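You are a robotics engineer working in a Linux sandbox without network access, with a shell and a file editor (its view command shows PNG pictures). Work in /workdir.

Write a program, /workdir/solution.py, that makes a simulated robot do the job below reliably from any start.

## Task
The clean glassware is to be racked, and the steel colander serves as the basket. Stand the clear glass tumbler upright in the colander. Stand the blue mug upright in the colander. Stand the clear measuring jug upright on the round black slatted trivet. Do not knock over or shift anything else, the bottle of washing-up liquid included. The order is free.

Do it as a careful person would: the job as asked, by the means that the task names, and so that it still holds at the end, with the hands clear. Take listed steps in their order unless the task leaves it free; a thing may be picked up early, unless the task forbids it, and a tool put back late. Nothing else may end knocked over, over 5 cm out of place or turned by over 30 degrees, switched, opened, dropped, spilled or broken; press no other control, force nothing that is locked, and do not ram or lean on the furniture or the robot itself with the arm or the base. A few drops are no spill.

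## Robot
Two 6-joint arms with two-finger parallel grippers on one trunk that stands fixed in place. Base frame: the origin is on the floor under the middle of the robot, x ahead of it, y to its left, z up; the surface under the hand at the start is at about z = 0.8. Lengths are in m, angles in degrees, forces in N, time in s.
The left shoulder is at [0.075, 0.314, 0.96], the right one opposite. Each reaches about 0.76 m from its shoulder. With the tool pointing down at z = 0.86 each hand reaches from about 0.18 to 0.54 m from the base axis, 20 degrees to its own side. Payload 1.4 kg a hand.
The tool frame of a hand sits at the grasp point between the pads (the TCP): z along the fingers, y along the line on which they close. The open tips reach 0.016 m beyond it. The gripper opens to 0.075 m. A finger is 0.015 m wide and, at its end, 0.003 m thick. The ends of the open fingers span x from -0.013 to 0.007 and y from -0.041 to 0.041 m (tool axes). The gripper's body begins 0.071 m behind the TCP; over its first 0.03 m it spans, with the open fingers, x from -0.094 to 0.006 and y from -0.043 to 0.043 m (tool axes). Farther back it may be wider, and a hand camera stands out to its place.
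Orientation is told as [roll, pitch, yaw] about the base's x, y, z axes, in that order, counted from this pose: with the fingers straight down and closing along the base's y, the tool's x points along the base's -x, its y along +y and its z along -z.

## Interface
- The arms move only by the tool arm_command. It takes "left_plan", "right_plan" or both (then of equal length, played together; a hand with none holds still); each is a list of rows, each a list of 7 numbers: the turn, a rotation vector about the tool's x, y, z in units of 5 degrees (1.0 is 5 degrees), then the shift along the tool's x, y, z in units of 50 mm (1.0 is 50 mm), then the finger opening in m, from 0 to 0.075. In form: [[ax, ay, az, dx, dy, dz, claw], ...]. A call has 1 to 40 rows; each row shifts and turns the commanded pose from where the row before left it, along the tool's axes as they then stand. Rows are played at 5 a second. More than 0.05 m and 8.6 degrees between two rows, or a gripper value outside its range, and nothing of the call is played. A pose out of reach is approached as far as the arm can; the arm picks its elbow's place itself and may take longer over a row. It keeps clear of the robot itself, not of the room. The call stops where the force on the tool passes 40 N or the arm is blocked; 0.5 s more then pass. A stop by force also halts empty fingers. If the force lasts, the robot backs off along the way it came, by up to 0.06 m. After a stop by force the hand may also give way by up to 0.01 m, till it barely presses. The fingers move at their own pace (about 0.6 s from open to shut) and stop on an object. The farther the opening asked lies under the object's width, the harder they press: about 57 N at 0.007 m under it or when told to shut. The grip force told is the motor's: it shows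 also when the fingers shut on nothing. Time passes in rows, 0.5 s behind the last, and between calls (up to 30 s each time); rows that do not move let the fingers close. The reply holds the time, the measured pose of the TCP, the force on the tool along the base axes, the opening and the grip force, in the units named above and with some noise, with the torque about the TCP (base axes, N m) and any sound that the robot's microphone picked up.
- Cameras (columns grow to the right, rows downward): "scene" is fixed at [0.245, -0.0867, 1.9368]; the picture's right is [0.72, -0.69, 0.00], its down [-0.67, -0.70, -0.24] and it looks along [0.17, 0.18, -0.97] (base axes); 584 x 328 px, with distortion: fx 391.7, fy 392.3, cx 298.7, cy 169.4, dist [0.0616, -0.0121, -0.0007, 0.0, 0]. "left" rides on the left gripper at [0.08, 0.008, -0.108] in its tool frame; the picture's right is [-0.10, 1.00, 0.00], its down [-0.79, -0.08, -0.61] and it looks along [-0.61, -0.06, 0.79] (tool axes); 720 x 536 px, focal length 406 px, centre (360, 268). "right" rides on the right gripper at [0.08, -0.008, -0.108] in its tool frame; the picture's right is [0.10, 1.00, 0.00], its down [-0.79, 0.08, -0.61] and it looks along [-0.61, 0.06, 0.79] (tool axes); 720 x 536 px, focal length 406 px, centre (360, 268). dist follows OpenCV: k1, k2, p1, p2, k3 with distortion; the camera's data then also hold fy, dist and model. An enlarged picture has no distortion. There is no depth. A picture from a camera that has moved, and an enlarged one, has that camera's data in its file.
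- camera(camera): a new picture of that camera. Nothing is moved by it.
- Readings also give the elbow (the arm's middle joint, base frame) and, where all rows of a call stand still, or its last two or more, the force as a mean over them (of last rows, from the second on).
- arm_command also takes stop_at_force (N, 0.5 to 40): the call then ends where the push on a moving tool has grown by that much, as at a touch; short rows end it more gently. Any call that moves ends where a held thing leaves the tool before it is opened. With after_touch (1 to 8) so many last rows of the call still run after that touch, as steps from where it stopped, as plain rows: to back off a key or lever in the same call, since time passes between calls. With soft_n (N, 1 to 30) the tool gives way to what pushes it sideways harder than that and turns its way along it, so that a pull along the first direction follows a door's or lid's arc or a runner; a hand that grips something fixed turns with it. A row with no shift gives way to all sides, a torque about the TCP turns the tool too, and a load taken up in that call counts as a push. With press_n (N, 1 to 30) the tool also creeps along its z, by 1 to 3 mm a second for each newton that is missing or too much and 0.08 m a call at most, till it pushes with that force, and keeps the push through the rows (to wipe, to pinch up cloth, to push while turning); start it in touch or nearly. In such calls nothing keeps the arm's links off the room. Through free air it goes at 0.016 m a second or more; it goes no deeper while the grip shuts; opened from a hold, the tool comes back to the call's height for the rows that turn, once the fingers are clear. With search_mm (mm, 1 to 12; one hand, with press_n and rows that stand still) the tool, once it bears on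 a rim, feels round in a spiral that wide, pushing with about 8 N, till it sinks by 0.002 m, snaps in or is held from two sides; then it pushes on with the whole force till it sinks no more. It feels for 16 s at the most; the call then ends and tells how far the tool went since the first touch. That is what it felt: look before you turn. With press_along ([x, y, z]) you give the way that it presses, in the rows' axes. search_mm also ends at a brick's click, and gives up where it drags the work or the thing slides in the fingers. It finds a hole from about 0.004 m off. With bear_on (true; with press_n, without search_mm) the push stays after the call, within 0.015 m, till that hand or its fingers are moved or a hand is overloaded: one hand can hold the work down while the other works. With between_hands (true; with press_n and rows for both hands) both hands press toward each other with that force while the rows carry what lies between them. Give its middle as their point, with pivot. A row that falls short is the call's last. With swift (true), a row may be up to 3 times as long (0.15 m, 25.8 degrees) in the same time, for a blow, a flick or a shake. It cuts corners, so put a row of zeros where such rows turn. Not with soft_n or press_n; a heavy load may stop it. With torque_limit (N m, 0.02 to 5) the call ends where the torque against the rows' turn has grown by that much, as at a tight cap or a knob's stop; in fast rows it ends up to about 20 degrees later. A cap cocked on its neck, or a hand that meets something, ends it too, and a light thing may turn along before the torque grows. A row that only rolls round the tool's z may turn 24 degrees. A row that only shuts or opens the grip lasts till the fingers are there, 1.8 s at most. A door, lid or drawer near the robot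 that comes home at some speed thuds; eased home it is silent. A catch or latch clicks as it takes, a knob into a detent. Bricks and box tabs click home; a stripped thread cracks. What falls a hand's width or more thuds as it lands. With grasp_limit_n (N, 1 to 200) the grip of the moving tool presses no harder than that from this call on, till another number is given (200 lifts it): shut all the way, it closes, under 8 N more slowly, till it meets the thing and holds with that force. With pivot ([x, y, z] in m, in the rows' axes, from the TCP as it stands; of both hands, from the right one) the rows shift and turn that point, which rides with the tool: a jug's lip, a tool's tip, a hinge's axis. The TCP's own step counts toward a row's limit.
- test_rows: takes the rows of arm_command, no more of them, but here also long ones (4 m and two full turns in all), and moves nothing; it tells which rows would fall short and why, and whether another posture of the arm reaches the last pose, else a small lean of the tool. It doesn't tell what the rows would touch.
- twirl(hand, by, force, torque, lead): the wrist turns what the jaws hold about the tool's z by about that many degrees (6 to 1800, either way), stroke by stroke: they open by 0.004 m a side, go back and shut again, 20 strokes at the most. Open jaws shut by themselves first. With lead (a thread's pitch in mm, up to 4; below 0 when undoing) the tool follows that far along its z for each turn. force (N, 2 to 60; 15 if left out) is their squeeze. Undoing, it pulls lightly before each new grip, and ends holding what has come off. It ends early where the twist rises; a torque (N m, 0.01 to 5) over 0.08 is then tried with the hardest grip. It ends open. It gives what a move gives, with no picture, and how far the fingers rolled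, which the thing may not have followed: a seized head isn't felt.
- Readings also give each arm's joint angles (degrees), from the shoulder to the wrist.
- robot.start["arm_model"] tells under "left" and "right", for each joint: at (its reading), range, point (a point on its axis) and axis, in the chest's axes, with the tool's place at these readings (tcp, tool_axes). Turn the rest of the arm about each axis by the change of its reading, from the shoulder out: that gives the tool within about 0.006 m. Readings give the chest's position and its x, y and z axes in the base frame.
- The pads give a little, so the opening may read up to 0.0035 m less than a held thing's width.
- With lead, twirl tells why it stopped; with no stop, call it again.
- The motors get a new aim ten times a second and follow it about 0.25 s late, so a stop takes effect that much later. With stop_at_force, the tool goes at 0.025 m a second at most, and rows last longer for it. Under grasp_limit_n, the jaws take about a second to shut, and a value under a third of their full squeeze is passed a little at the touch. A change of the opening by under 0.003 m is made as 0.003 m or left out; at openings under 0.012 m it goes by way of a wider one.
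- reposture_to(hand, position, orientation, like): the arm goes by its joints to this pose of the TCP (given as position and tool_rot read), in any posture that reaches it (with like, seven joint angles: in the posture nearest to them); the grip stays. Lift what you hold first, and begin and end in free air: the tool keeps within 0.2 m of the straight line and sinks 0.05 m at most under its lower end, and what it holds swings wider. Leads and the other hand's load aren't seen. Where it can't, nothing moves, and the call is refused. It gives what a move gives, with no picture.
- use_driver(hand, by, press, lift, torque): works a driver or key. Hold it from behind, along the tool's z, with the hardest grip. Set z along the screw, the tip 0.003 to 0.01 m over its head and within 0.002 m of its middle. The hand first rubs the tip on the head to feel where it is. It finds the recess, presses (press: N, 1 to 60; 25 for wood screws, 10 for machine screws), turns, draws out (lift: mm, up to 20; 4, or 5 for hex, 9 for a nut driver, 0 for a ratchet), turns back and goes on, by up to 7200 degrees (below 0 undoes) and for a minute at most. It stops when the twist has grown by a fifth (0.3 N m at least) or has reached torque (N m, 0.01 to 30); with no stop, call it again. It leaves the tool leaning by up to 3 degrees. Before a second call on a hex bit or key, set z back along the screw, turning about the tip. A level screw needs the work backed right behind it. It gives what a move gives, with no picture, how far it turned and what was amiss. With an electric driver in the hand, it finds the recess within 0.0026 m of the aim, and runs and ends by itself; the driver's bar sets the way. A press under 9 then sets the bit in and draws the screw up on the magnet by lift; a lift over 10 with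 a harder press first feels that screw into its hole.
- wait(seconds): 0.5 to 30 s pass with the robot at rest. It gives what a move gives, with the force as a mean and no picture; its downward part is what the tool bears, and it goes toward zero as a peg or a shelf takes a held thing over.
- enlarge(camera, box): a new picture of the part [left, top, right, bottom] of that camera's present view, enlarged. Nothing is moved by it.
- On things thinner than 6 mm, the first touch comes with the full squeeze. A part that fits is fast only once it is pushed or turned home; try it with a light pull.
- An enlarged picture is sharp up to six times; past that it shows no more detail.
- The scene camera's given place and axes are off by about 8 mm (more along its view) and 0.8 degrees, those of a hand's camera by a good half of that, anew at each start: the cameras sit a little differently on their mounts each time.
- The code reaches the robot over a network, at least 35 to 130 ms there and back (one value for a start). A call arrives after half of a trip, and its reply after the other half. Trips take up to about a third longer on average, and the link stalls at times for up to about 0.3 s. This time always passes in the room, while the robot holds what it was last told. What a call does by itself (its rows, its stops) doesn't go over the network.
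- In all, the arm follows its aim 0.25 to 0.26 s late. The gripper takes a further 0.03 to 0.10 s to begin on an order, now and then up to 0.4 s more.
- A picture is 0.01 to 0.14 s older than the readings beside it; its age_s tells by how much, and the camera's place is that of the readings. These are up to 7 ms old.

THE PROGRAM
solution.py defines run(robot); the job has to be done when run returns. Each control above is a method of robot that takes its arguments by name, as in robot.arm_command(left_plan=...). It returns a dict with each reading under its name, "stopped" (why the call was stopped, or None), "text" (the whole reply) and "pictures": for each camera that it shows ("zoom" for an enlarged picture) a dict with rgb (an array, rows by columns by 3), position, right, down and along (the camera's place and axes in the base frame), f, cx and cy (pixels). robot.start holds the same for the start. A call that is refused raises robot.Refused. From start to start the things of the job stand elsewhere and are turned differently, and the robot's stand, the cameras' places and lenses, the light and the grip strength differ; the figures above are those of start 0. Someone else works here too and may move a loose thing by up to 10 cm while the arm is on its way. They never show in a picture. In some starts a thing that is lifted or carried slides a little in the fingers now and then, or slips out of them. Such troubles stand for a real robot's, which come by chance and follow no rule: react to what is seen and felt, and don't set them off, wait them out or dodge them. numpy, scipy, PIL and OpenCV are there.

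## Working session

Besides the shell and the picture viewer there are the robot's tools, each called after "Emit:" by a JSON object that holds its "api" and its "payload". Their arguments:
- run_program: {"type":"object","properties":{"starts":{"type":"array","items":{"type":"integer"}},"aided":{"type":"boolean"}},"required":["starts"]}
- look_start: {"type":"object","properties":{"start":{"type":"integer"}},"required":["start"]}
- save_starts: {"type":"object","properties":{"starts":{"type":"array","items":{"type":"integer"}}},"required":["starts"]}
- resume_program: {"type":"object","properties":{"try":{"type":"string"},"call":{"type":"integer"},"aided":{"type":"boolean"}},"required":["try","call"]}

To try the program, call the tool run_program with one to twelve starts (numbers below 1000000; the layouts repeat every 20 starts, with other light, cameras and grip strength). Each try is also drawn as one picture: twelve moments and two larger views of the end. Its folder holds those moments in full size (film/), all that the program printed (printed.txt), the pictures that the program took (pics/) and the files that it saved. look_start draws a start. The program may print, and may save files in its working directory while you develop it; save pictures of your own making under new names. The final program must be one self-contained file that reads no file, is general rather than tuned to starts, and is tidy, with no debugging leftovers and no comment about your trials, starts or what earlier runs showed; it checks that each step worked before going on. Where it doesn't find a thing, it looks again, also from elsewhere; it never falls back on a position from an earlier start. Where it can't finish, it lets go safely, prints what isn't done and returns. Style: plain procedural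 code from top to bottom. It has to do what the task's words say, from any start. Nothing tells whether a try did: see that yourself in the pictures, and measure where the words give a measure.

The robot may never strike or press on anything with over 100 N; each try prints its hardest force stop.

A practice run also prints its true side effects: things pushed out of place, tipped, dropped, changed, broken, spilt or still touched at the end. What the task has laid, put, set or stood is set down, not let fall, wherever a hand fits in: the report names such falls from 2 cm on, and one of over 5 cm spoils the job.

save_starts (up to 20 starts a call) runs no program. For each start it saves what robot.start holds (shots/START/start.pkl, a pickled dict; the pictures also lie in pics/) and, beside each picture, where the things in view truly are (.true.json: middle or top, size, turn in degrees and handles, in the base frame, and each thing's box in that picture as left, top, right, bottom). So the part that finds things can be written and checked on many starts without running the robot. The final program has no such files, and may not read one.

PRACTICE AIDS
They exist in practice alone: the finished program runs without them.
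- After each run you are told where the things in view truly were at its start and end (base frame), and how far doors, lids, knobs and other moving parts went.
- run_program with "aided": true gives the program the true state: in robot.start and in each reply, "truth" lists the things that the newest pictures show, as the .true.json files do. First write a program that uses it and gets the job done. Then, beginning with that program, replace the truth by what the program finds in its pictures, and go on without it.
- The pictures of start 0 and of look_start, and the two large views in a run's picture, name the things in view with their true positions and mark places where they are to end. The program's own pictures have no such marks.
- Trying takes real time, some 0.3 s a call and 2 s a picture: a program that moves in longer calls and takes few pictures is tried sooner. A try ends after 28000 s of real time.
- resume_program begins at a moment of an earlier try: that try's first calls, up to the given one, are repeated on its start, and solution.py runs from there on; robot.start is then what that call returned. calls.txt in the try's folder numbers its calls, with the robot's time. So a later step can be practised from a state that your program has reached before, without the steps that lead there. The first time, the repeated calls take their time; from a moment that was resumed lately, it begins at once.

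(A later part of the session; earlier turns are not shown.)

View /tmp/m0.png

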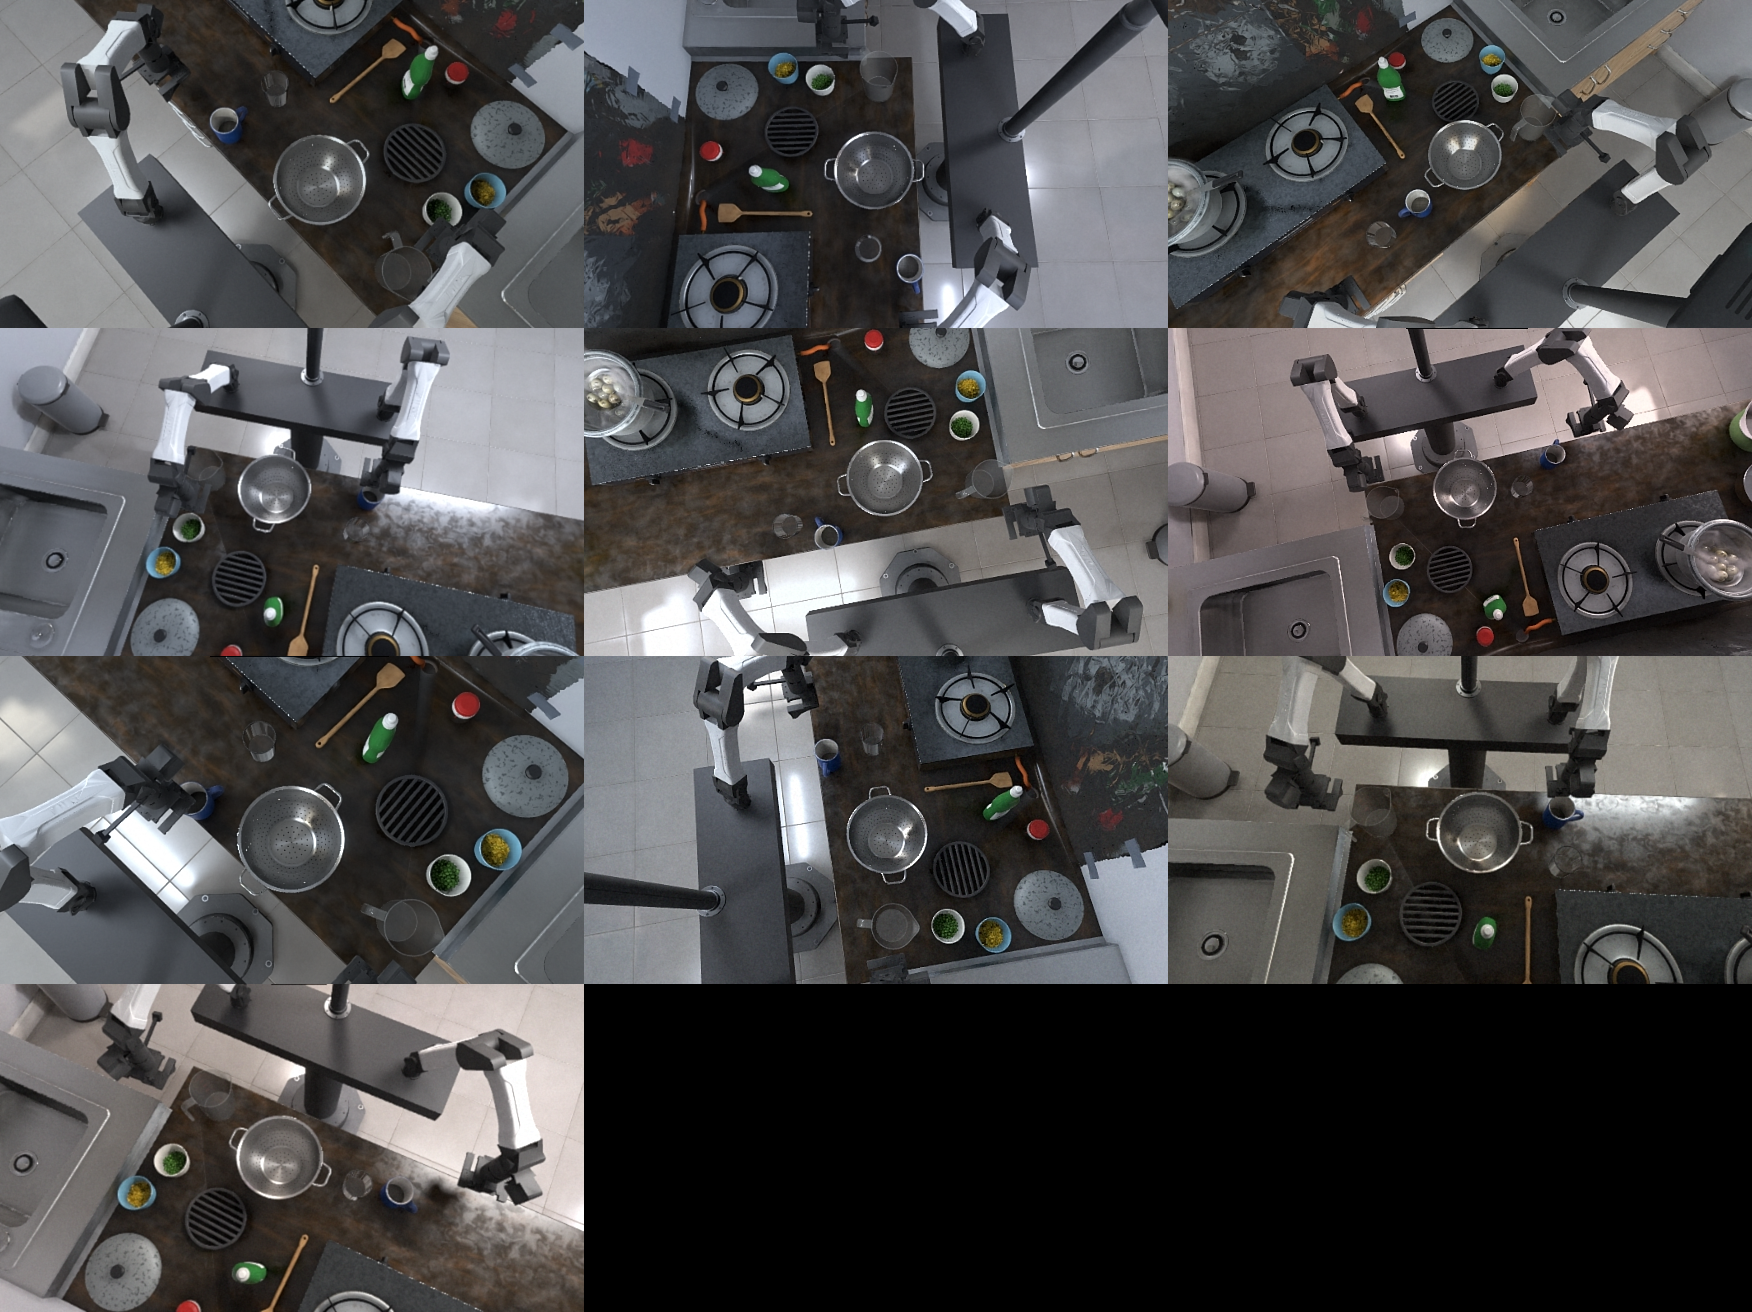

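View /tmp/m1.png

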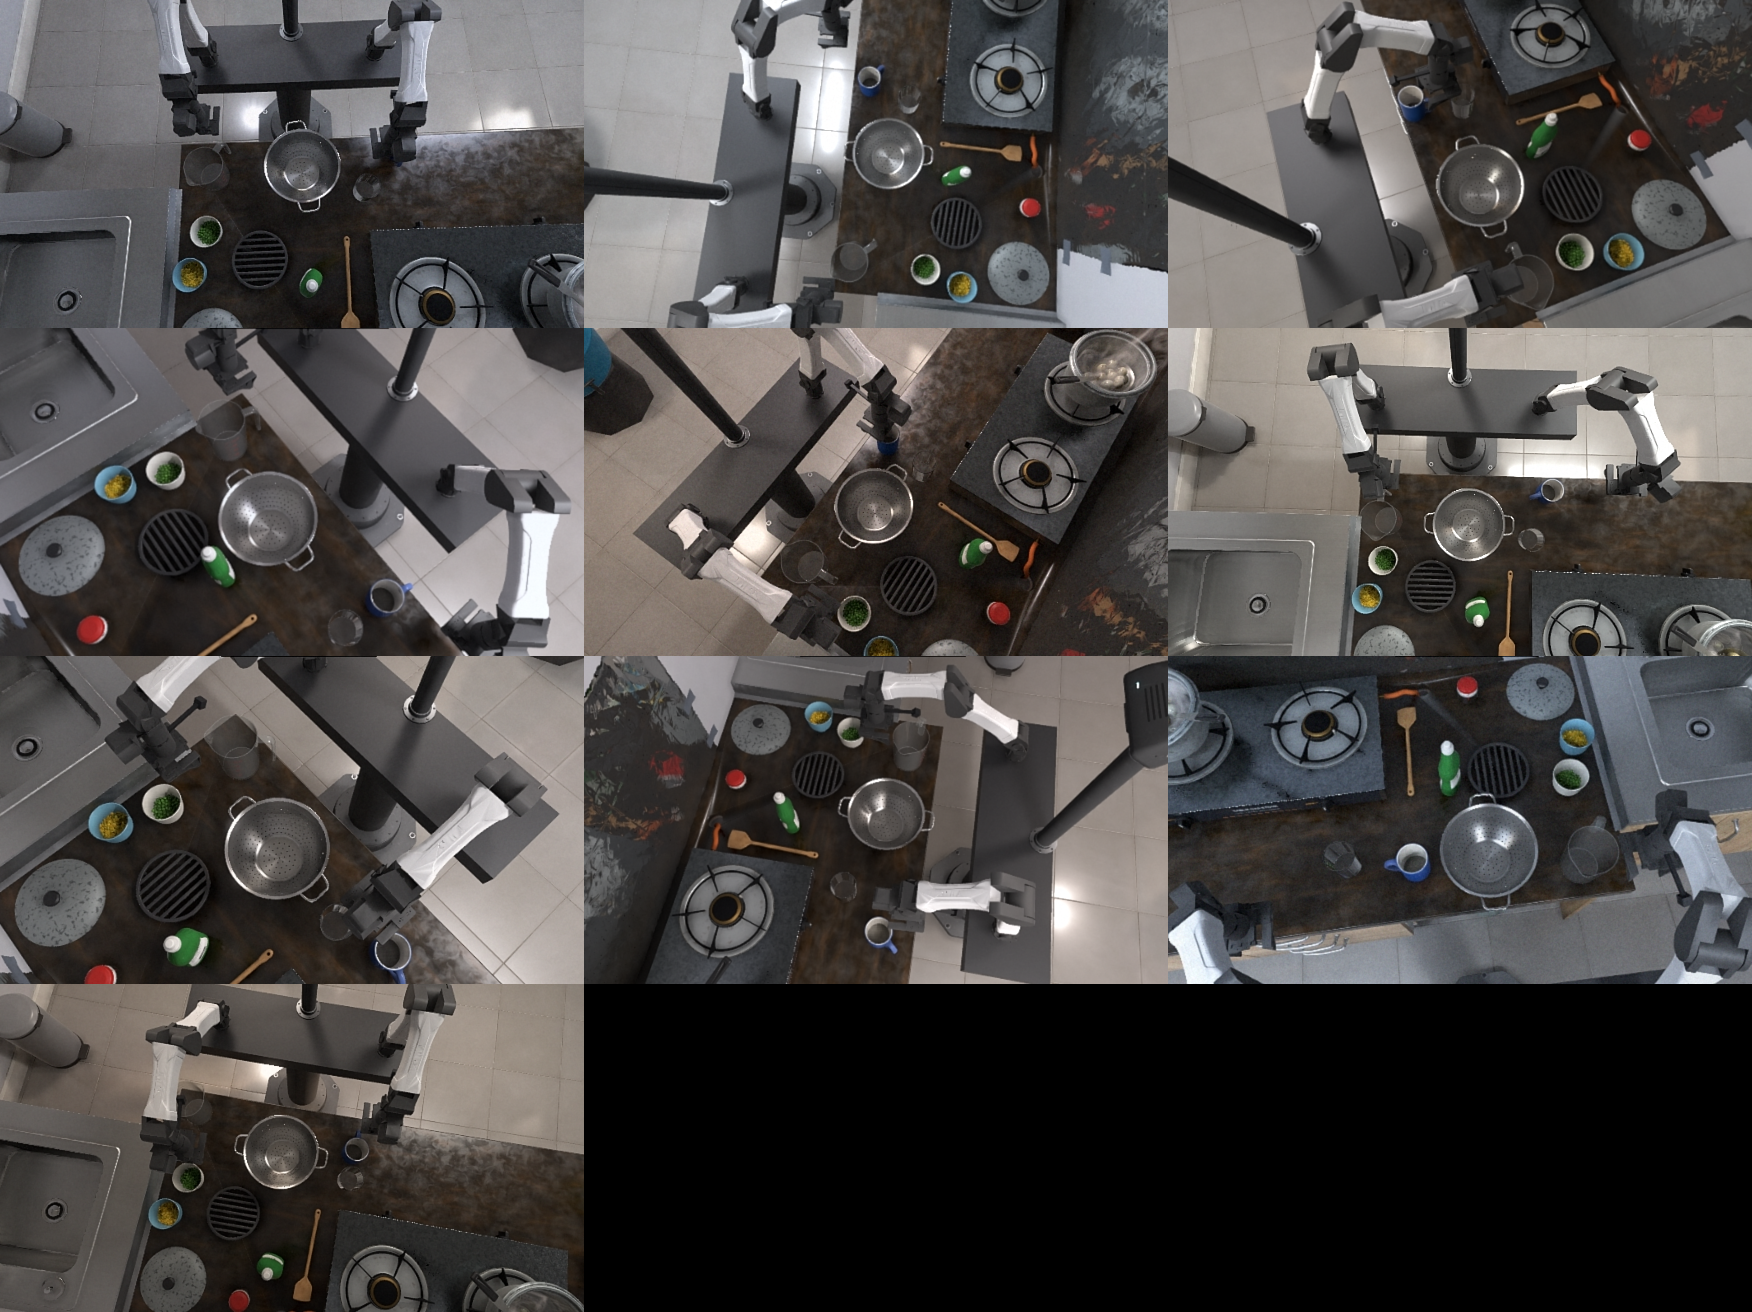

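```bash
cd /workdir; python3 -c "
import json,pickle
for name in ['tumbler','mug','colander','measuring jug','trivet','washing-up liquid','cup of peas','cup of sweetcorn']:
    print(name)
    for i in range(20):
        th={}
        for c in ['left','right','scene']:
            for t in json.load(open(f'shots/{i}/pics/000_{c}.true.json'))['things']: th[t['name']]=t
        t=th.get(name)
        if t: print(i,t['centre'],t['size'],t['yaw'],t['foot_top_z'],t.get('handles'))
        else: print(i,None)
names=set()
for i in range(20):
    s=pickle.load(open(f'shots/{i}/start.pkl','rb'))
    p=s['pictures']['scene']
    print(i,s['left_position'],s['left_tool_rot'],s['right_position'],s['right_tool_rot'],p['position'],p['along'],p['f'],s['pictures']['left']['f'],s['pictures']['left']['rgb'].shape,s['chest position'])
    for c in ['left','right','scene']:
        for t in json.load(open(f'shots/{i}/pics/000_{c}.true.json'))['things']: names.add(t['name'])
print(names)
"
```

```text
tumbler
0 [0.553, 0.335, 0.846] [0.08, 0.078, 0.092] 161.0 [0.8, 0.892] None
1 [0.425, 0.37, 0.846] [0.08, 0.078, 0.092] 112.0 [0.8, 0.892] None
2 [0.468, 0.367, 0.846] [0.08, 0.078, 0.092] 149.0 [0.8, 0.892] None
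3 [0.526, 0.263, 0.846] [0.08, 0.078, 0.092] 116.0 [0.8, 0.892] None
4 [0.459, 0.442, 0.846] [0.08, 0.078, 0.092] -178.0 [0.8, 0.892] None
5 [0.521, 0.272, 0.846] [0.08, 0.078, 0.092] 168.0 [0.8, 0.892] None
6 [0.611, 0.256, 0.846] [0.08, 0.078, 0.092] -135.0 [0.8, 0.892] None
7 [0.511, 0.447, 0.846] [0.08, 0.078, 0.092] 116.0 [0.8, 0.892] None
8 [0.562, 0.305, 0.846] [0.08, 0.078, 0.092] -68.0 [0.8, 0.892] None
9 [0.472, 0.282, 0.846] [0.08, 0.078, 0.092] -98.0 [0.8, 0.892] None
10 [0.56, 0.225, 0.846] [0.08, 0.078, 0.092] -42.0 [0.8, 0.892] None
11 [0.577, 0.397, 0.846] [0.08, 0.078, 0.092] 160.0 [0.8, 0.892] None
12 [0.511, 0.269, 0.846] [0.08, 0.078, 0.092] -118.0 [0.8, 0.892] None
13 [0.511, 0.413, 0.846] [0.08, 0.078, 0.092] -39.0 [0.8, 0.892] None
14 [0.549, 0.273, 0.846] [0.08, 0.078, 0.092] -49.0 [0.8, 0.892] None
15 [0.545, 0.269, 0.846] [0.08, 0.078, 0.092] -93.0 [0.8, 0.892] None
16 [0.508, 0.263, 0.846] [0.08, 0.078, 0.092] -101.0 [0.8, 0.892] None
17 [0.549, 0.256, 0.846] [0.08, 0.078, 0.092] -141.0 [0.8, 0.892] None
18 [0.528, 0.341, 0.846] [0.08, 0.078, 0.092] 117.0 [0.8, 0.892] None
19 [0.544, 0.24, 0.846] [0.08, 0.078, 0.092] 84.0 [0.8, 0.892] None
mug
0 [0.391, 0.348, 0.847] [0.116, 0.078, 0.095] -1.0 [0.8, 0.895] [[0.444, 0.347, 0.855]]
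1 [0.3, 0.445, 0.847] [0.116, 0.078, 0.095] 107.0 [0.8, 0.895] [[0.283, 0.496, 0.855]]
2 [0.478, 0.231, 0.847] [0.116, 0.078, 0.095] 84.0 [0.8, 0.895] [[0.483, 0.284, 0.855]]
3 [0.374, 0.289, 0.847] [0.116, 0.078, 0.095] -161.0 [0.8, 0.895] [[0.324, 0.271, 0.855]]
4 [0.417, 0.322, 0.847] [0.116, 0.078, 0.095] 21.0 [0.8, 0.895] [[0.467, 0.342, 0.855]]
5 [0.412, 0.432, 0.847] [0.116, 0.078, 0.095] 152.0 [0.8, 0.895] [[0.365, 0.458, 0.855]]
6 [0.413, 0.262, 0.847] [0.116, 0.078, 0.095] -22.0 [0.8, 0.895] [[0.463, 0.243, 0.855]]
7 [0.352, 0.395, 0.847] [0.116, 0.078, 0.095] -105.0 [0.8, 0.895] [[0.338, 0.343, 0.855]]
8 [0.409, 0.312, 0.847] [0.116, 0.078, 0.095] 81.0 [0.8, 0.895] [[0.417, 0.365, 0.855]]
9 [0.45, 0.411, 0.847] [0.116, 0.078, 0.095] 65.0 [0.8, 0.895] [[0.473, 0.46, 0.855]]
10 [0.435, 0.349, 0.847] [0.116, 0.078, 0.095] -9.0 [0.8, 0.895] [[0.488, 0.34, 0.855]]
11 [0.439, 0.465, 0.847] [0.116, 0.078, 0.095] 51.0 [0.8, 0.895] [[0.473, 0.507, 0.855]]
12 [0.372, 0.306, 0.847] [0.116, 0.078, 0.095] -25.0 [0.8, 0.895] [[0.421, 0.284, 0.855]]
13 [0.372, 0.421, 0.847] [0.116, 0.078, 0.095] 167.0 [0.8, 0.895] [[0.319, 0.434, 0.855]]
14 [0.378, 0.305, 0.847] [0.116, 0.078, 0.095] 131.0 [0.8, 0.895] [[0.343, 0.345, 0.855]]
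15 [0.38, 0.318, 0.847] [0.116, 0.078, 0.095] -71.0 [0.8, 0.895] [[0.398, 0.267, 0.855]]
16 [0.471, 0.403, 0.847] [0.116, 0.078, 0.095] 65.0 [0.8, 0.895] [[0.493, 0.452, 0.855]]
17 [0.408, 0.382, 0.847] [0.116, 0.078, 0.095] 142.0 [0.8, 0.895] [[0.366, 0.415, 0.855]]
18 [0.495, 0.177, 0.847] [0.116, 0.078, 0.095] 89.0 [0.8, 0.895] [[0.497, 0.23, 0.855]]
19 [0.428, 0.244, 0.847] [0.116, 0.078, 0.095] 177.0 [0.8, 0.895] [[0.375, 0.246, 0.855]]
colander
0 [0.443, 0.043, 0.862] [0.3, 0.236, 0.125] 173.0 [0.8, 0.925] [[0.297, 0.062, 0.921], [0.589, 0.024, 0.921]]
1 [0.404, 0.14, 0.862] [0.3, 0.236, 0.125] -2.0 [0.8, 0.925] [[0.551, 0.135, 0.921], [0.257, 0.145, 0.921]]
2 [0.5, 0.0, 0.862] [0.3, 0.236, 0.125] -90.0 [0.8, 0.925] [[0.5, -0.147, 0.921], [0.5, 0.147, 0.921]]
3 [0.452, -0.033, 0.862] [0.3, 0.236, 0.125] -4.0 [0.8, 0.925] [[0.599, -0.043, 0.921], [0.305, -0.023, 0.921]]
4 [0.55, 0.1, 0.862] [0.3, 0.236, 0.125] -90.0 [0.8, 0.925] [[0.55, -0.047, 0.921], [0.55, 0.247, 0.921]]
5 [0.486, 0.048, 0.862] [0.3, 0.236, 0.125] 171.0 [0.8, 0.925] [[0.341, 0.072, 0.921], [0.631, 0.024, 0.921]]
6 [0.486, 0.033, 0.862] [0.3, 0.236, 0.125] 2.0 [0.8, 0.925] [[0.633, 0.038, 0.921], [0.339, 0.028, 0.921]]
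7 [0.5, 0.1, 0.862] [0.3, 0.236, 0.125] -90.0 [0.8, 0.925] [[0.5, -0.047, 0.921], [0.5, 0.247, 0.921]]
8 [0.5, 0.05, 0.862] [0.3, 0.236, 0.125] -90.0 [0.8, 0.925] [[0.5, -0.097, 0.921], [0.5, 0.197, 0.921]]
9 [0.5, 0.05, 0.862] [0.3, 0.236, 0.125] -90.0 [0.8, 0.925] [[0.5, -0.097, 0.921], [0.5, 0.197, 0.921]]
10 [0.491, 0.018, 0.862] [0.3, 0.236, 0.125] 7.0 [0.8, 0.925] [[0.637, 0.037, 0.921], [0.345, -0.001, 0.921]]
11 [0.52, 0.183, 0.862] [0.3, 0.236, 0.125] -178.0 [0.8, 0.925] [[0.373, 0.177, 0.921], [0.667, 0.189, 0.921]]
12 [0.451, -0.037, 0.862] [0.3, 0.236, 0.125] -94.0 [0.8, 0.925] [[0.44, -0.184, 0.921], [0.462, 0.11, 0.921]]
13 [0.5, 0.1, 0.862] [0.3, 0.236, 0.125] -90.0 [0.8, 0.925] [[0.5, -0.047, 0.921], [0.5, 0.247, 0.921]]
14 [0.5, 0.05, 0.862] [0.3, 0.236, 0.125] -90.0 [0.8, 0.925] [[0.5, -0.097, 0.921], [0.5, 0.197, 0.921]]
15 [0.5, 0.05, 0.862] [0.3, 0.236, 0.125] -90.0 [0.8, 0.925] [[0.5, -0.097, 0.921], [0.5, 0.197, 0.921]]
16 [0.5, 0.05, 0.862] [0.3, 0.236, 0.125] -90.0 [0.8, 0.925] [[0.5, -0.097, 0.921], [0.5, 0.197, 0.921]]
17 [0.458, 0.018, 0.862] [0.3, 0.236, 0.125] -1.0 [0.8, 0.925] [[0.605, 0.016, 0.921], [0.311, 0.02, 0.921]]
18 [0.486, -0.033, 0.862] [0.3, 0.236, 0.125] 179.0 [0.8, 0.925] [[0.339, -0.03, 0.921], [0.633, -0.036, 0.921]]
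19 [0.5, 0.0, 0.862] [0.3, 0.236, 0.125] -90.0 [0.8, 0.925] [[0.5, -0.147, 0.921], [0.5, 0.147, 0.921]]
measuring jug
0 [0.437, -0.254, 0.872] [0.173, 0.12, 0.145] 60.0 [0.8, 0.945] [[0.478, -0.185, 0.88]]
1 [0.392, -0.195, 0.872] [0.173, 0.12, 0.145] -58.0 [0.8, 0.945] [[0.434, -0.264, 0.88]]
2 [0.462, -0.268, 0.872] [0.173, 0.12, 0.145] 89.0 [0.8, 0.945] [[0.464, -0.188, 0.88]]
3 [0.429, -0.3, 0.872] [0.173, 0.12, 0.145] -78.0 [0.8, 0.945] [[0.446, -0.379, 0.88]]
4 [0.479, -0.206, 0.872] [0.173, 0.12, 0.145] 108.0 [0.8, 0.945] [[0.455, -0.13, 0.88]]
5 [0.48, -0.272, 0.872] [0.173, 0.12, 0.145] -65.0 [0.8, 0.945] [[0.514, -0.345, 0.88]]
6 [0.519, -0.273, 0.872] [0.173, 0.12, 0.145] 112.0 [0.8, 0.945] [[0.489, -0.199, 0.88]]
7 [0.457, -0.158, 0.872] [0.173, 0.12, 0.145] 166.0 [0.8, 0.945] [[0.379, -0.139, 0.88]]
8 [0.457, -0.27, 0.872] [0.173, 0.12, 0.145] -44.0 [0.8, 0.945] [[0.515, -0.326, 0.88]]
9 [0.416, -0.221, 0.872] [0.173, 0.12, 0.145] -30.0 [0.8, 0.945] [[0.485, -0.262, 0.88]]
10 [0.475, -0.277, 0.872] [0.173, 0.12, 0.145] 146.0 [0.8, 0.945] [[0.408, -0.232, 0.88]]
11 [0.44, -0.17, 0.872] [0.173, 0.12, 0.145] 40.0 [0.8, 0.945] [[0.502, -0.118, 0.88]]
12 [0.469, -0.3, 0.872] [0.173, 0.12, 0.145] 90.0 [0.8, 0.945] [[0.469, -0.22, 0.88]]
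13 [0.428, -0.178, 0.872] [0.173, 0.12, 0.145] 168.0 [0.8, 0.945] [[0.349, -0.162, 0.88]]
14 [0.447, -0.204, 0.872] [0.173, 0.12, 0.145] 3.0 [0.8, 0.945] [[0.527, -0.2, 0.88]]
15 [0.476, -0.245, 0.872] [0.173, 0.12, 0.145] 178.0 [0.8, 0.945] [[0.396, -0.243, 0.88]]
16 [0.389, -0.217, 0.872] [0.173, 0.12, 0.145] 137.0 [0.8, 0.945] [[0.331, -0.162, 0.88]]
17 [0.415, -0.266, 0.872] [0.173, 0.12, 0.145] -109.0 [0.8, 0.945] [[0.39, -0.342, 0.88]]
18 [0.458, -0.284, 0.872] [0.173, 0.12, 0.145] -29.0 [0.8, 0.945] [[0.528, -0.323, 0.88]]
19 [0.4, -0.338, 0.872] [0.173, 0.12, 0.145] -40.0 [0.8, 0.945] [[0.462, -0.39, 0.88]]
trivet
0 [0.72, -0.08, 0.809] [0.18, 0.18, 0.018] -90.0 [0.8, 0.818] None
1 [0.684, -0.025, 0.809] [0.18, 0.18, 0.018] 1.0 [0.8, 0.818] None
2 [0.72, -0.13, 0.809] [0.18, 0.18, 0.018] -90.0 [0.8, 0.818] None
3 [0.754, -0.093, 0.809] [0.18, 0.18, 0.018] -92.0 [0.8, 0.818] None
4 [0.77, -0.03, 0.809] [0.18, 0.18, 0.018] -90.0 [0.8, 0.818] None
5 [0.77, -0.08, 0.809] [0.18, 0.18, 0.018] -90.0 [0.8, 0.818] None
6 [0.751, -0.13, 0.809] [0.18, 0.18, 0.018] -177.0 [0.8, 0.818] None
7 [0.72, -0.03, 0.809] [0.18, 0.18, 0.018] -90.0 [0.8, 0.818] None
8 [0.72, -0.08, 0.809] [0.18, 0.18, 0.018] -90.0 [0.8, 0.818] None
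9 [0.725, -0.058, 0.809] [0.18, 0.18, 0.018] -93.0 [0.8, 0.818] None
10 [0.77, -0.13, 0.809] [0.18, 0.18, 0.018] -90.0 [0.8, 0.818] None
11 [0.786, -0.029, 0.809] [0.18, 0.18, 0.018] 84.0 [0.8, 0.818] None
12 [0.72, -0.13, 0.809] [0.18, 0.18, 0.018] -90.0 [0.8, 0.818] None
13 [0.72, -0.03, 0.809] [0.18, 0.18, 0.018] -90.0 [0.8, 0.818] None
14 [0.72, -0.08, 0.809] [0.18, 0.18, 0.018] -90.0 [0.8, 0.818] None
15 [0.72, -0.08, 0.809] [0.18, 0.18, 0.018] -90.0 [0.8, 0.818] None
16 [0.739, -0.074, 0.809] [0.18, 0.18, 0.018] -177.0 [0.8, 0.818] None
17 [0.72, -0.13, 0.809] [0.18, 0.18, 0.018] -90.0 [0.8, 0.818] None
18 [0.753, -0.105, 0.809] [0.18, 0.18, 0.018] 0.0 [0.8, 0.818] None
19 [0.72, -0.13, 0.809] [0.18, 0.18, 0.018] -90.0 [0.8, 0.818] None
washing-up liquid
0 [0.868, 0.07, 0.912] [0.078, 0.05, 0.225] 49.0 [0.8, 1.025] None
1 [0.728, 0.157, 0.912] [0.078, 0.05, 0.225] -178.0 [0.8, 1.025] None
2 [0.888, 0.032, 0.912] [0.078, 0.05, 0.225] 56.0 [0.8, 1.025] None
3 [0.827, 0.048, 0.912] [0.078, 0.05, 0.225] -166.0 [0.8, 1.025] None
4 [0.791, 0.124, 0.912] [0.078, 0.05, 0.225] 160.0 [0.8, 1.025] None
5 [0.932, 0.057, 0.912] [0.078, 0.05, 0.225] 107.0 [0.8, 1.025] None
6 [0.807, 0.046, 0.912] [0.078, 0.05, 0.225] 19.0 [0.8, 1.025] None
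7 [0.874, 0.139, 0.912] [0.078, 0.05, 0.225] -166.0 [0.8, 1.025] None
8 [0.772, 0.073, 0.912] [0.078, 0.05, 0.225] 163.0 [0.8, 1.025] None
9 [0.817, 0.107, 0.912] [0.078, 0.05, 0.225] 107.0 [0.8, 1.025] None
10 [0.842, 0.028, 0.912] [0.078, 0.05, 0.225] 145.0 [0.8, 1.025] None
11 [0.762, 0.132, 0.912] [0.078, 0.05, 0.225] 29.0 [0.8, 1.025] None
12 [0.684, 0.043, 0.912] [0.078, 0.05, 0.225] -162.0 [0.8, 1.025] None
13 [0.664, 0.115, 0.912] [0.078, 0.05, 0.225] 82.0 [0.8, 1.025] None
14 [0.831, 0.102, 0.912] [0.078, 0.05, 0.225] -76.0 [0.8, 1.025] None
15 [0.783, 0.085, 0.912] [0.078, 0.05, 0.225] -69.0 [0.8, 1.025] None
16 [0.791, 0.082, 0.912] [0.078, 0.05, 0.225] 26.0 [0.8, 1.025] None
17 [0.771, 0.057, 0.912] [0.078, 0.05, 0.225] 117.0 [0.8, 1.025] None
18 [0.732, 0.037, 0.912] [0.078, 0.05, 0.225] -23.0 [0.8, 1.025] None
19 [0.855, 0.03, 0.912] [0.078, 0.05, 0.225] -100.0 [0.8, 1.025] None
cup of peas
0 [0.63, -0.24, 0.838] [0.096, 0.094, 0.075] -90.0 [0.8, 0.875] None
1 [0.58, -0.19, 0.838] [0.096, 0.094, 0.075] -90.0 [0.8, 0.875] None
2 [0.63, -0.29, 0.838] [0.096, 0.094, 0.075] -90.0 [0.8, 0.875] None
3 [0.63, -0.29, 0.838] [0.096, 0.094, 0.075] -90.0 [0.8, 0.875] None
4 [0.68, -0.19, 0.838] [0.096, 0.094, 0.075] -90.0 [0.8, 0.875] None
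5 [0.68, -0.24, 0.838] [0.096, 0.094, 0.075] -90.0 [0.8, 0.875] None
6 [0.68, -0.29, 0.838] [0.096, 0.094, 0.075] -90.0 [0.8, 0.875] None
7 [0.63, -0.19, 0.838] [0.096, 0.094, 0.075] -90.0 [0.8, 0.875] None
8 [0.63, -0.24, 0.838] [0.096, 0.094, 0.075] -90.0 [0.8, 0.875] None
9 [0.63, -0.24, 0.838] [0.096, 0.094, 0.075] -90.0 [0.8, 0.875] None
10 [0.68, -0.29, 0.838] [0.096, 0.094, 0.075] -90.0 [0.8, 0.875] None
11 [0.68, -0.19, 0.838] [0.096, 0.094, 0.075] -90.0 [0.8, 0.875] None
12 [0.63, -0.29, 0.838] [0.096, 0.094, 0.075] -90.0 [0.8, 0.875] None
13 [0.63, -0.19, 0.838] [0.096, 0.094, 0.075] -90.0 [0.8, 0.875] None
14 [0.63, -0.24, 0.838] [0.096, 0.094, 0.075] -90.0 [0.8, 0.875] None
15 [0.63, -0.24, 0.838] [0.096, 0.094, 0.075] -90.0 [0.8, 0.875] None
16 [0.63, -0.24, 0.838] [0.096, 0.094, 0.075] -90.0 [0.8, 0.875] None
17 [0.63, -0.29, 0.838] [0.096, 0.094, 0.075] -90.0 [0.8, 0.875] None
18 [0.68, -0.29, 0.838] [0.096, 0.094, 0.075] -90.0 [0.8, 0.875] None
19 [0.63, -0.29, 0.838] [0.096, 0.094, 0.075] -90.0 [0.8, 0.875] None
cup of sweetcorn
0 [0.755, -0.285, 0.838] [0.096, 0.094, 0.075] -90.0 [0.8, 0.875] None
1 [0.705, -0.235, 0.838] [0.096, 0.094, 0.075] -90.0 [0.8, 0.875] None
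2 None
3 [0.755, -0.335, 0.838] [0.096, 0.094, 0.075] -90.0 [0.8, 0.875] None
4 None
5 None
6 None
7 [0.755, -0.235, 0.838] [0.096, 0.094, 0.075] -90.0 [0.8, 0.875] None
8 [0.755, -0.285, 0.838] [0.096, 0.094, 0.075] -90.0 [0.8, 0.875] None
9 [0.755, -0.285, 0.838] [0.096, 0.094, 0.075] -90.0 [0.8, 0.875] None
10 None
11 None
12 None
13 None
14 [0.755, -0.285, 0.838] [0.096, 0.094, 0.075] -90.0 [0.8, 0.875] None
15 None
16 [0.755, -0.285, 0.838] [0.096, 0.094, 0.075] -90.0 [0.8, 0.875] None
17 [0.755, -0.335, 0.838] [0.096, 0.094, 0.075] -90.0 [0.8, 0.875] None
18 [0.805, -0.335, 0.838] [0.096, 0.094, 0.075] -90.0 [0.8, 0.875] None
19 [0.755, -0.335, 0.838] [0.096, 0.094, 0.075] -90.0 [0.8, 0.875] None
0 [0.2961, 0.5629, 0.882] [-0.2, 0.0, -0.5] [0.498, -0.3023, 0.8779] [-0.3, -0.6, -0.5] [ 0.245  -0.0867  1.9368] [ 0.1686  0.177  -0.9697] 391.7 405.6 (536, 720, 3) [0.0002, -0.0001, 0.9598]
1 [0.2433, 0.6, 0.9163] [0.6, 0.0, 0.1] [0.4979, -0.3029, 0.8834] [-0.4, 0.3, 0.1] [0.4004 0.3807 1.9253] [-0.0049 -0.2387 -0.9711] 339.9 405.6 (536, 720, 3) [0.0, 0.0, 0.9599]
2 [0.3155, 0.5482, 0.8872] [1.2, 0.0, 0.1] [0.3028, -0.3, 0.8846] [-0.3, 0.7, 0.5] [0.2153 0.2357 1.9264] [ 0.2299 -0.1867 -0.9551] 323.8 405.6 (536, 720, 3) [0.0, 0.0002, 0.9601]
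3 [0.3046, 0.3023, 0.8838] [0.4, 0.2, 0.0] [0.498, -0.2992, 0.8785] [0.3, -0.6, 0.3] [0.7576 0.1147 1.9018] [-0.2859 -0.0614 -0.9563] 309.3 405.6 (536, 720, 3) [-0.0001, 0.0, 0.96]
4 [0.2727, 0.5821, 0.8873] [0.7, 0.0, 0.2] [0.3062, -0.301, 0.8846] [-0.4, -0.1, 0.4] [0.4183 0.1159 1.9839] [ 0.0639 -0.0119 -0.9979] 343.3 405.6 (536, 720, 3) [0.0001, 0.0, 0.9602]
5 [0.2945, 0.5637, 0.8881] [-0.1, -0.3, 0.1] [0.3066, -0.3004, 0.8848] [-0.4, -0.2, 0.5] [7.1000e-01 1.8000e-03 2.0086e+00] [-0.1614  0.0367 -0.9862] 293.2 405.6 (536, 720, 3) [-0.0002, 0.0001, 0.9599]
6 [0.306, 0.3, 0.8849] [-0.4, -0.2, 0.1] [0.3067, -0.3015, 0.8843] [-0.4, -0.3, 0.2] [ 0.4211 -0.0384  1.9144] [ 0.0907  0.0841 -0.9923] 441.7 405.6 (536, 720, 3) [-0.0001, -0.0001, 0.96]
7 [0.261, 0.5952, 0.8918] [1.0, -1.1, 0.2] [0.3972, -0.299, 0.8848] [0.3, 0.0, 0.4] [ 0.4441 -0.1314  1.9543] [ 0.0441  0.2567 -0.9655] 357.7 405.6 (536, 720, 3) [0.0001, 0.0001, 0.96]
8 [0.3047, 0.301, 0.885] [0.3, 0.2, -0.3] [0.3787, -0.4064, 0.8851] [0.3, -0.2, -0.1] [0.8064 0.0147 1.8467] [-0.338  -0.0195 -0.9409] 346.8 405.6 (536, 720, 3) [0.0, -0.0001, 0.9601]
9 [0.2901, 0.573, 0.8909] [1.0, -0.4, 0.1] [0.3783, -0.4094, 0.885] [-0.5, -0.1, -0.6] [0.7248 0.2176 2.0024] [-0.237  -0.1072 -0.9656] 396.9 405.6 (536, 720, 3) [-0.0001, -0.0001, 0.9601]
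10 [0.3965, 0.3, 0.8873] [0.4, 0.0, -0.5] [0.304, -0.3001, 0.885] [0.4, 0.4, 0.0] [ 7.8520e-01 -1.0000e-04  1.9161e+00] [-0.262   0.0103 -0.965 ] 325.0 405.6 (536, 720, 3) [-0.0002, 0.0001, 0.96]
11 [0.2489, 0.5974, 0.8871] [0.8, 0.1, 0.2] [0.3036, -0.2978, 0.8844] [0.4, 0.5, 0.5] [ 0.5249 -0.0078  2.0033] [-0.0103  0.1256 -0.992 ] 325.1 405.6 (536, 720, 3) [0.0001, -0.0002, 0.96]
12 [0.3987, 0.3019, 0.8832] [0.0, -0.3, 0.0] [0.303, -0.3001, 0.8847] [-0.4, 0.6, 0.5] [ 0.292  -0.3257  1.8648] [ 0.1246  0.341  -0.9318] 361.4 405.6 (536, 720, 3) [-0.0001, 0.0, 0.96]
13 [0.2622, 0.5925, 0.8832] [0.3, 0.3, 0.2] [0.3034, -0.2994, 0.8845] [0.3, 0.6, 0.2] [0.652  0.4135 1.9279] [-0.2138 -0.2735 -0.9378] 441.7 405.6 (536, 720, 3) [0.0, 0.0, 0.9599]
14 [0.3085, 0.2998, 0.8846] [0.3, -0.8, -0.5] [0.4979, -0.3008, 0.8775] [-0.2, -0.5, 0.1] [ 0.6804 -0.1605  1.8565] [-0.1717  0.2515 -0.9525] 318.8 405.6 (536, 720, 3) [0.0001, -0.0, 0.9601]
15 [0.3021, 0.5587, 0.8897] [0.8, -0.5, 0.1] [0.2994, -0.2439, 0.8844] [0.4, -0.1, 0.0] [0.5359 0.044  1.9558] [-0.1034 -0.0037 -0.9946] 307.8 405.6 (536, 720, 3) [0.0002, 0.0, 0.96]
16 [0.3932, 0.2996, 0.8915] [0.4, 1.0, -0.5] [0.4983, -0.3028, 0.8738] [-0.4, -0.3, -0.6] [0.6465 0.2972 1.8745] [-0.2101 -0.2321 -0.9497] 433.3 405.6 (536, 720, 3) [0.0001, -0.0, 0.9601]
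17 [0.3067, 0.2969, 0.8846] [-0.6, -0.4, -0.7] [0.4972, -0.3016, 0.8737] [-0.2, -0.2, 0.1] [0.3964 0.5352 2.1748] [ 0.056  -0.3356 -0.9403] 436.8 405.6 (536, 720, 3) [-0.0001, -0.0, 0.96]
18 [0.3262, 0.5378, 0.8881] [0.8, -0.3, 0.1] [0.3791, -0.4093, 0.8855] [0.0, -0.5, 0.3] [0.1803 0.0465 1.9349] [ 0.3416 -0.0496 -0.9385] 425.8 405.6 (536, 720, 3) [0.0, 0.0002, 0.96]
19 [0.3066, 0.3002, 0.8856] [0.4, -0.4, -0.7] [0.4976, -0.2979, 0.8849] [0.2, -0.3, -0.1] [0.6692 0.0718 1.9153] [-0.1658 -0.0291 -0.9857] 317.3 405.6 (536, 720, 3) [0.0001, 0.0002, 0.96]
{'left burner knob', 'washing-up liquid', 'colander', 'cup of sweetcorn', 'measuring jug', 'second counter unit drawer', 'pot lid', 'wooden spatula', 'mug', 'trivet', 'cup of peas', 'right burner knob', 'tumbler', 'top counter unit drawer'}
```

```bash
mkdir -p /workdir/dev; cd /workdir; cat > dev/base.py <<'EOF'
import pickle
import numpy as np
from scipy.spatial.transform import Rotation as Rot

DOWN = np.diag([-1.0, 1.0, -1.0])
LOG = []

def rpy(r, p, y):
    return Rot.from_euler("xyz", [r, p, y], degrees=True).as_matrix() @ DOWN

def pose(reply, hand):
    return np.array(reply[hand + "_position"]), rpy(*reply[hand + "_tool_rot"])

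def rows_between(p0, R0, p1, R1, claw, step=0.035, turn=7.0, n=None):
    rv = Rot.from_matrix(R0.T @ R1).as_rotvec()
    if n is None:
        n = int(max(1, np.ceil(np.linalg.norm(p1 - p0) / step), np.ceil(np.degrees(np.linalg.norm(rv)) / turn)))
    rows = []
    for i in range(n):
        Ri = R0 @ Rot.from_rotvec(rv * i / n).as_matrix()
        rows.append([*(np.degrees(rv) / n / 5), *(Ri.T @ (p1 - p0) / n / 0.05), claw])
    return [[float(v) for v in r] for r in rows]

def project(cam, P):
    d = np.asarray(P, float) - cam["position"]
    z = d @ cam["along"]
    x, y = d @ cam["right"] / z, d @ cam["down"] / z
    if "dist" in cam:
        k1, k2, p1, p2, k3 = cam["dist"]
        r2 = x * x + y * y
        g = 1 + r2 * (k1 + r2 * (k2 + r2 * k3))
        x, y = x * g + 2 * p1 * x * y + p2 * (r2 + 2 * x * x), y * g + p1 * (r2 + 2 * y * y) + 2 * p2 * x * y
    return np.stack([cam["cx"] + cam["f"] * x, cam["cy"] + cam.get("fy", cam["f"]) * y], -1)

def log(tag, r):
    LOG.append((tag, r))
    return r

def show(tag, r, hand):
    print(tag, 't', r['time_s'], r[hand + "_position"], r[hand + "_tool_rot"], 'F', r[hand + "_force"], 'M', r[hand + "_moment"], 'w', r[hand + "_width"], r[hand+"_grip_force"], r[hand + "_joint angles"], r["stopped"])

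def dump():
    pickle.dump(LOG, open("log.pkl", "wb"))
EOF
cat > dev/e1.py <<'EOF'

def run(robot):
    try:
        go(robot)
    finally:
        dump()

def go(robot):
    r = log('start', robot.start)
    T = {t['name']: t for t in r['truth']} if isinstance(r['truth'], list) else r['truth']
    print(r['truth'])
    cmd = {h: pose(r, h) for h in ('left', 'right')}
    def mv(h, p, R, claw=0.075, **k):
        p = np.array(p, float)
        rows = rows_between(*cmd[h], p, R, claw)
        r = log('mv', robot.arm_command(**{h + '_plan': rows}, **k))
        cmd[h] = (p, R)
        print('cmd', h, p, Rot.from_matrix(R @ DOWN).as_euler('xyz', degrees=True).round(1), list(r['pictures']))
        show('   ', r, h)
        return r
    for h in cmd:
        r = mv(h, cmd[h][0] + [0, 0, 0.14], cmd[h][1])
    print(r['text'])
    print({k: v for k, v in r.items() if k not in ('pictures', 'text', 'truth')})
    r = mv('right', cmd['right'][0], cmd['right'][1])
    r = mv('right', cmd['right'][0], cmd['right'][1])
    r = mv('right', [0.25, -0.52, 1.02], rpy(0, 0, -45))
    r = mv('right', cmd['right'][0], cmd['right'][1])
    r = log('scene', robot.camera(camera='scene'))
    print(r['text'], list(r))
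    cam = r['pictures']['scene']
    for name, half in [('colander', 60), ('tumbler', 28), ('mug', 28), ('measuring jug', 45), ('trivet', 45)]:
        u, v = project(cam, T[name]['centre'])
        r = log(name, robot.enlarge(camera='scene', box=[int(u - half), int(v - half), int(u + half), int(v + half)]))
        z = r['pictures']['zoom']
        print(r['text'], {k: (v.shape if k == 'rgb' else v) for k, v in z.items()})
    c = np.array(T['colander']['centre'])
    t = np.array(T['tumbler']['centre'])
    mv('left', [0.42, 0.34, 1.02], rpy(0, 0, 0))
    log('L', robot.camera(camera='left'))
    mv('left', [t[0]-0.02, t[1], 0.98], rpy(0, -10, 0))
    log('L', robot.camera(camera='left'))
    mv('left', [c[0]-0.04, c[1]+0.03, 1.0], rpy(0, 0, -35))
    log('L', robot.camera(camera='left'))
    mv('left', [0.40, 0.12, 1.12], rpy(0, -50, -90))
    mv('right', [0.42, -0.2, 1.08], rpy(0, -45, 0))
    log('L', robot.camera(camera='left'))
    mv('right', [0.40, -0.15, 1.02], rpy(0, 0, 90))
    log('L', robot.camera(camera='left'))
    log('R', robot.camera(camera='right'))
    mv('right', [0.40, -0.2, 1.02], rpy(0, 0, 0))
    log('L', robot.camera(camera='left'))
    mv('right', [0.40, -0.25, 1.02], rpy(0, 0, -90))
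    log('L', robot.camera(camera='left'))
    print(robot.test_rows(right_plan=[[0, 0, 0, 0, 10, 0, 0.075]]))
EOF
cat dev/base.py dev/e1.py > solution.py
```

```text
(no output)
```

Emit:
{"api": "run_program", "payload": {"starts": [0], "aided": true}}

```text
start 0: the program ran to its end; ended at 31 s after 29 calls; force stops 0; side effects: jug tipped; picture: runs/002_start0/film.png
truly, at the start (base frame, m): tumbler middle [0.553, 0.335, 0.846], turned 161.0 degrees; colander middle [0.443, 0.043, 0.862], turned 173.0 degrees; mug middle [0.391, 0.348, 0.847], turned -1.0 degrees; measuring jug middle [0.437, -0.254, 0.872], turned 60.0 degrees; trivet middle [0.72, -0.08, 0.809], turned -90.0 degrees; washing-up liquid middle [0.868, 0.07, 0.912], turned 49.0 degrees; cup of peas middle [0.63, -0.24, 0.838], turned -90.0 degrees; cup of sweetcorn middle [0.755, -0.285, 0.838], turned -90.0 degrees; top counter unit drawer middle [0.56, 0.605, 0.684], slid to 0.0 (shut 0.0, open 0.475); right burner knob middle [0.639, 0.432, 0.851], turned to 0.0 degrees (shut 0.0, open 160.0); second counter unit drawer middle [0.56, 0.605, 0.562], slid to 0.0 (shut 0.0, open 0.475)
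truly, at the end (base frame, m): tumbler middle [0.553, 0.335, 0.846], turned 161.0 degrees; colander middle [0.443, 0.045, 0.862], turned 172.0 degrees; mug middle [0.391, 0.348, 0.847], turned -1.0 degrees; measuring jug middle [0.446, -0.164, 0.848], turned -26.0 degrees; trivet middle [0.72, -0.08, 0.809], turned -90.0 degrees; washing-up liquid middle [0.868, 0.07, 0.912], turned 49.0 degrees; cup of peas middle [0.63, -0.24, 0.838], turned -90.0 degrees; cup of sweetcorn middle [0.755, -0.285, 0.838], turned -90.0 degrees
truly, parts that move: top counter unit drawer slides from 0 (shut) to 475 (open) mm: 0 at the start, 0 to 0 on the way, 0 at the end; right burner knob turns from 0 (shut) to 160 (open) degrees: 0 at the start, 0 to 0 on the way, 0 at the end; second counter unit drawer slides from 0 (shut) to 475 (open) mm: 0 at the start, 0 to 0 on the way, 0 at the end
, 87.0, 41.9, -74.7] None
cmd right [ 0.42 -0.2   1.08] [  0. -45.   0.] []
    t 19.9 [0.413, -0.2022, 0.9882] [0.4, -44.3, -0.4] F [-3.3, -3.5, -3.1] M [0.11, 0.04, 0.06] w 0.0751 0.1 [19.9, -7.7, 0.0, 118.1, 27.0, 103.6, 14.8] None
cmd right [ 0.4  -0.15  1.02] [ 0.  0. 90.] []
    t 23.6 [0.3976, -0.1501, 0.9325] [-0.2, -0.5, 89.3] F [-4.9, -2.5, -1.3] M [0.07, -0.06, -0.03] w 0.0751 0.1 [29.7, 26.2, 0.0, 82.9, 70.4, 89.7, -59.6] None
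cmd right [ 0.4  -0.2   1.02] [0. 0. 0.] []
    t 27.0 [0.3982, -0.1983, 0.9287] [-0.2, 0.5, 0.5] F [7.1, 1.1, 1.0] M [0.07, 0.06, 0.08] w 0.0751 0.1 [15.0, 28.7, 0.0, 80.3, 71.5, 90.1, 14.5] None
cmd right [ 0.4  -0.25  1.02] [  0.   0. -90.] []
    t 30.3 [0.3986, -0.2486, 0.9288] [-0.4, -0.1, -89.4] F [4.6, 0.9, 0.6] M [0.03, 0.04, 0.06] w 0.0751 0.1 [1.3, 16.0, 0.0, 98.0, 66.5, 90.1, 90.7] None
{'stopped': None, 'text': 'right hand would fall short: row 1 (row 1: joint 4 at its end (1 is at the shoulder); short by 0.361 m and 0.0 degrees; no clear posture reaches the last pose from here)', 'right hand would fall short': 'row 1 (row 1: joint 4 at its end (1 is at the shoulder); short by 0.361 m and 0.0 degrees; no clear posture reaches the last pose from here)', 'truth': [{'name': 'tumbler', 'centre': [0.553, 0.335, 0.846], 'size': [0.08, 0.078, 0.092], 'yaw': 161.0, 'tilt': 0, 'foot_top_z': [0.8, 0.892]}, {'name': 'colander', 'centre': [0.443, 0.045, 0.862], 'size': [0.3, 0.236, 0.125], 'yaw': 172.0, 'tilt': 0, 'foot_top_z': [0.8, 0.925], 'handles': [[0.297, 0.066, 0.921], [0.589, 0.024, 0.921]]}, {'name': 'mug', 'centre': [0.391, 0.348, 0.847], 'size': [0.116, 0.078, 0.095], 'yaw': -1.0, 'tilt': 0, 'foot_top_z': [0.8, 0.895], 'handles': [[0.444, 0.347, 0.855]]}, {'name': 'measuring jug', 'centre': [0.446, -0.164, 0.848], 'size': [0.173, 0.12, 0.145], 'yaw': -26.0, 'tilt': 86, 'foot_top_z': [0.751, 0.946], 'handles': [[0.514, -0.189, 0.813]]}, {'name': 'trivet', 'centre': [0.72, -0.08, 0.809], 'size': [0.18, 0.18, 0.018], 'yaw': -90.0, 'tilt': 0, 'foot_top_z': [0.8, 0.818]}, {'name': 'washing-up liquid', 'centre': [0.868, 0.07, 0.912], 'size': [0.078, 0.05, 0.225], 'yaw': 49.0, 'tilt': 0, 'foot_top_z': [0.8, 1.025]}, {'name': 'cup of peas', 'centre': [0.63, -0.24, 0.838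], 'size': [0.096, 0.094, 0.075], 'yaw': -90.0, 'tilt': 0, 'foot_top_z': [0.8, 0.875]}, {'name': 'cup of sweetcorn', 'centre': [0.755, -0.285, 0.838], 'size': [0.096, 0.094, 0.075], 'yaw': -90.0, 'tilt': 0, 'foot_top_z': [0.8, 0.875]}], 'pictures': {}}
```

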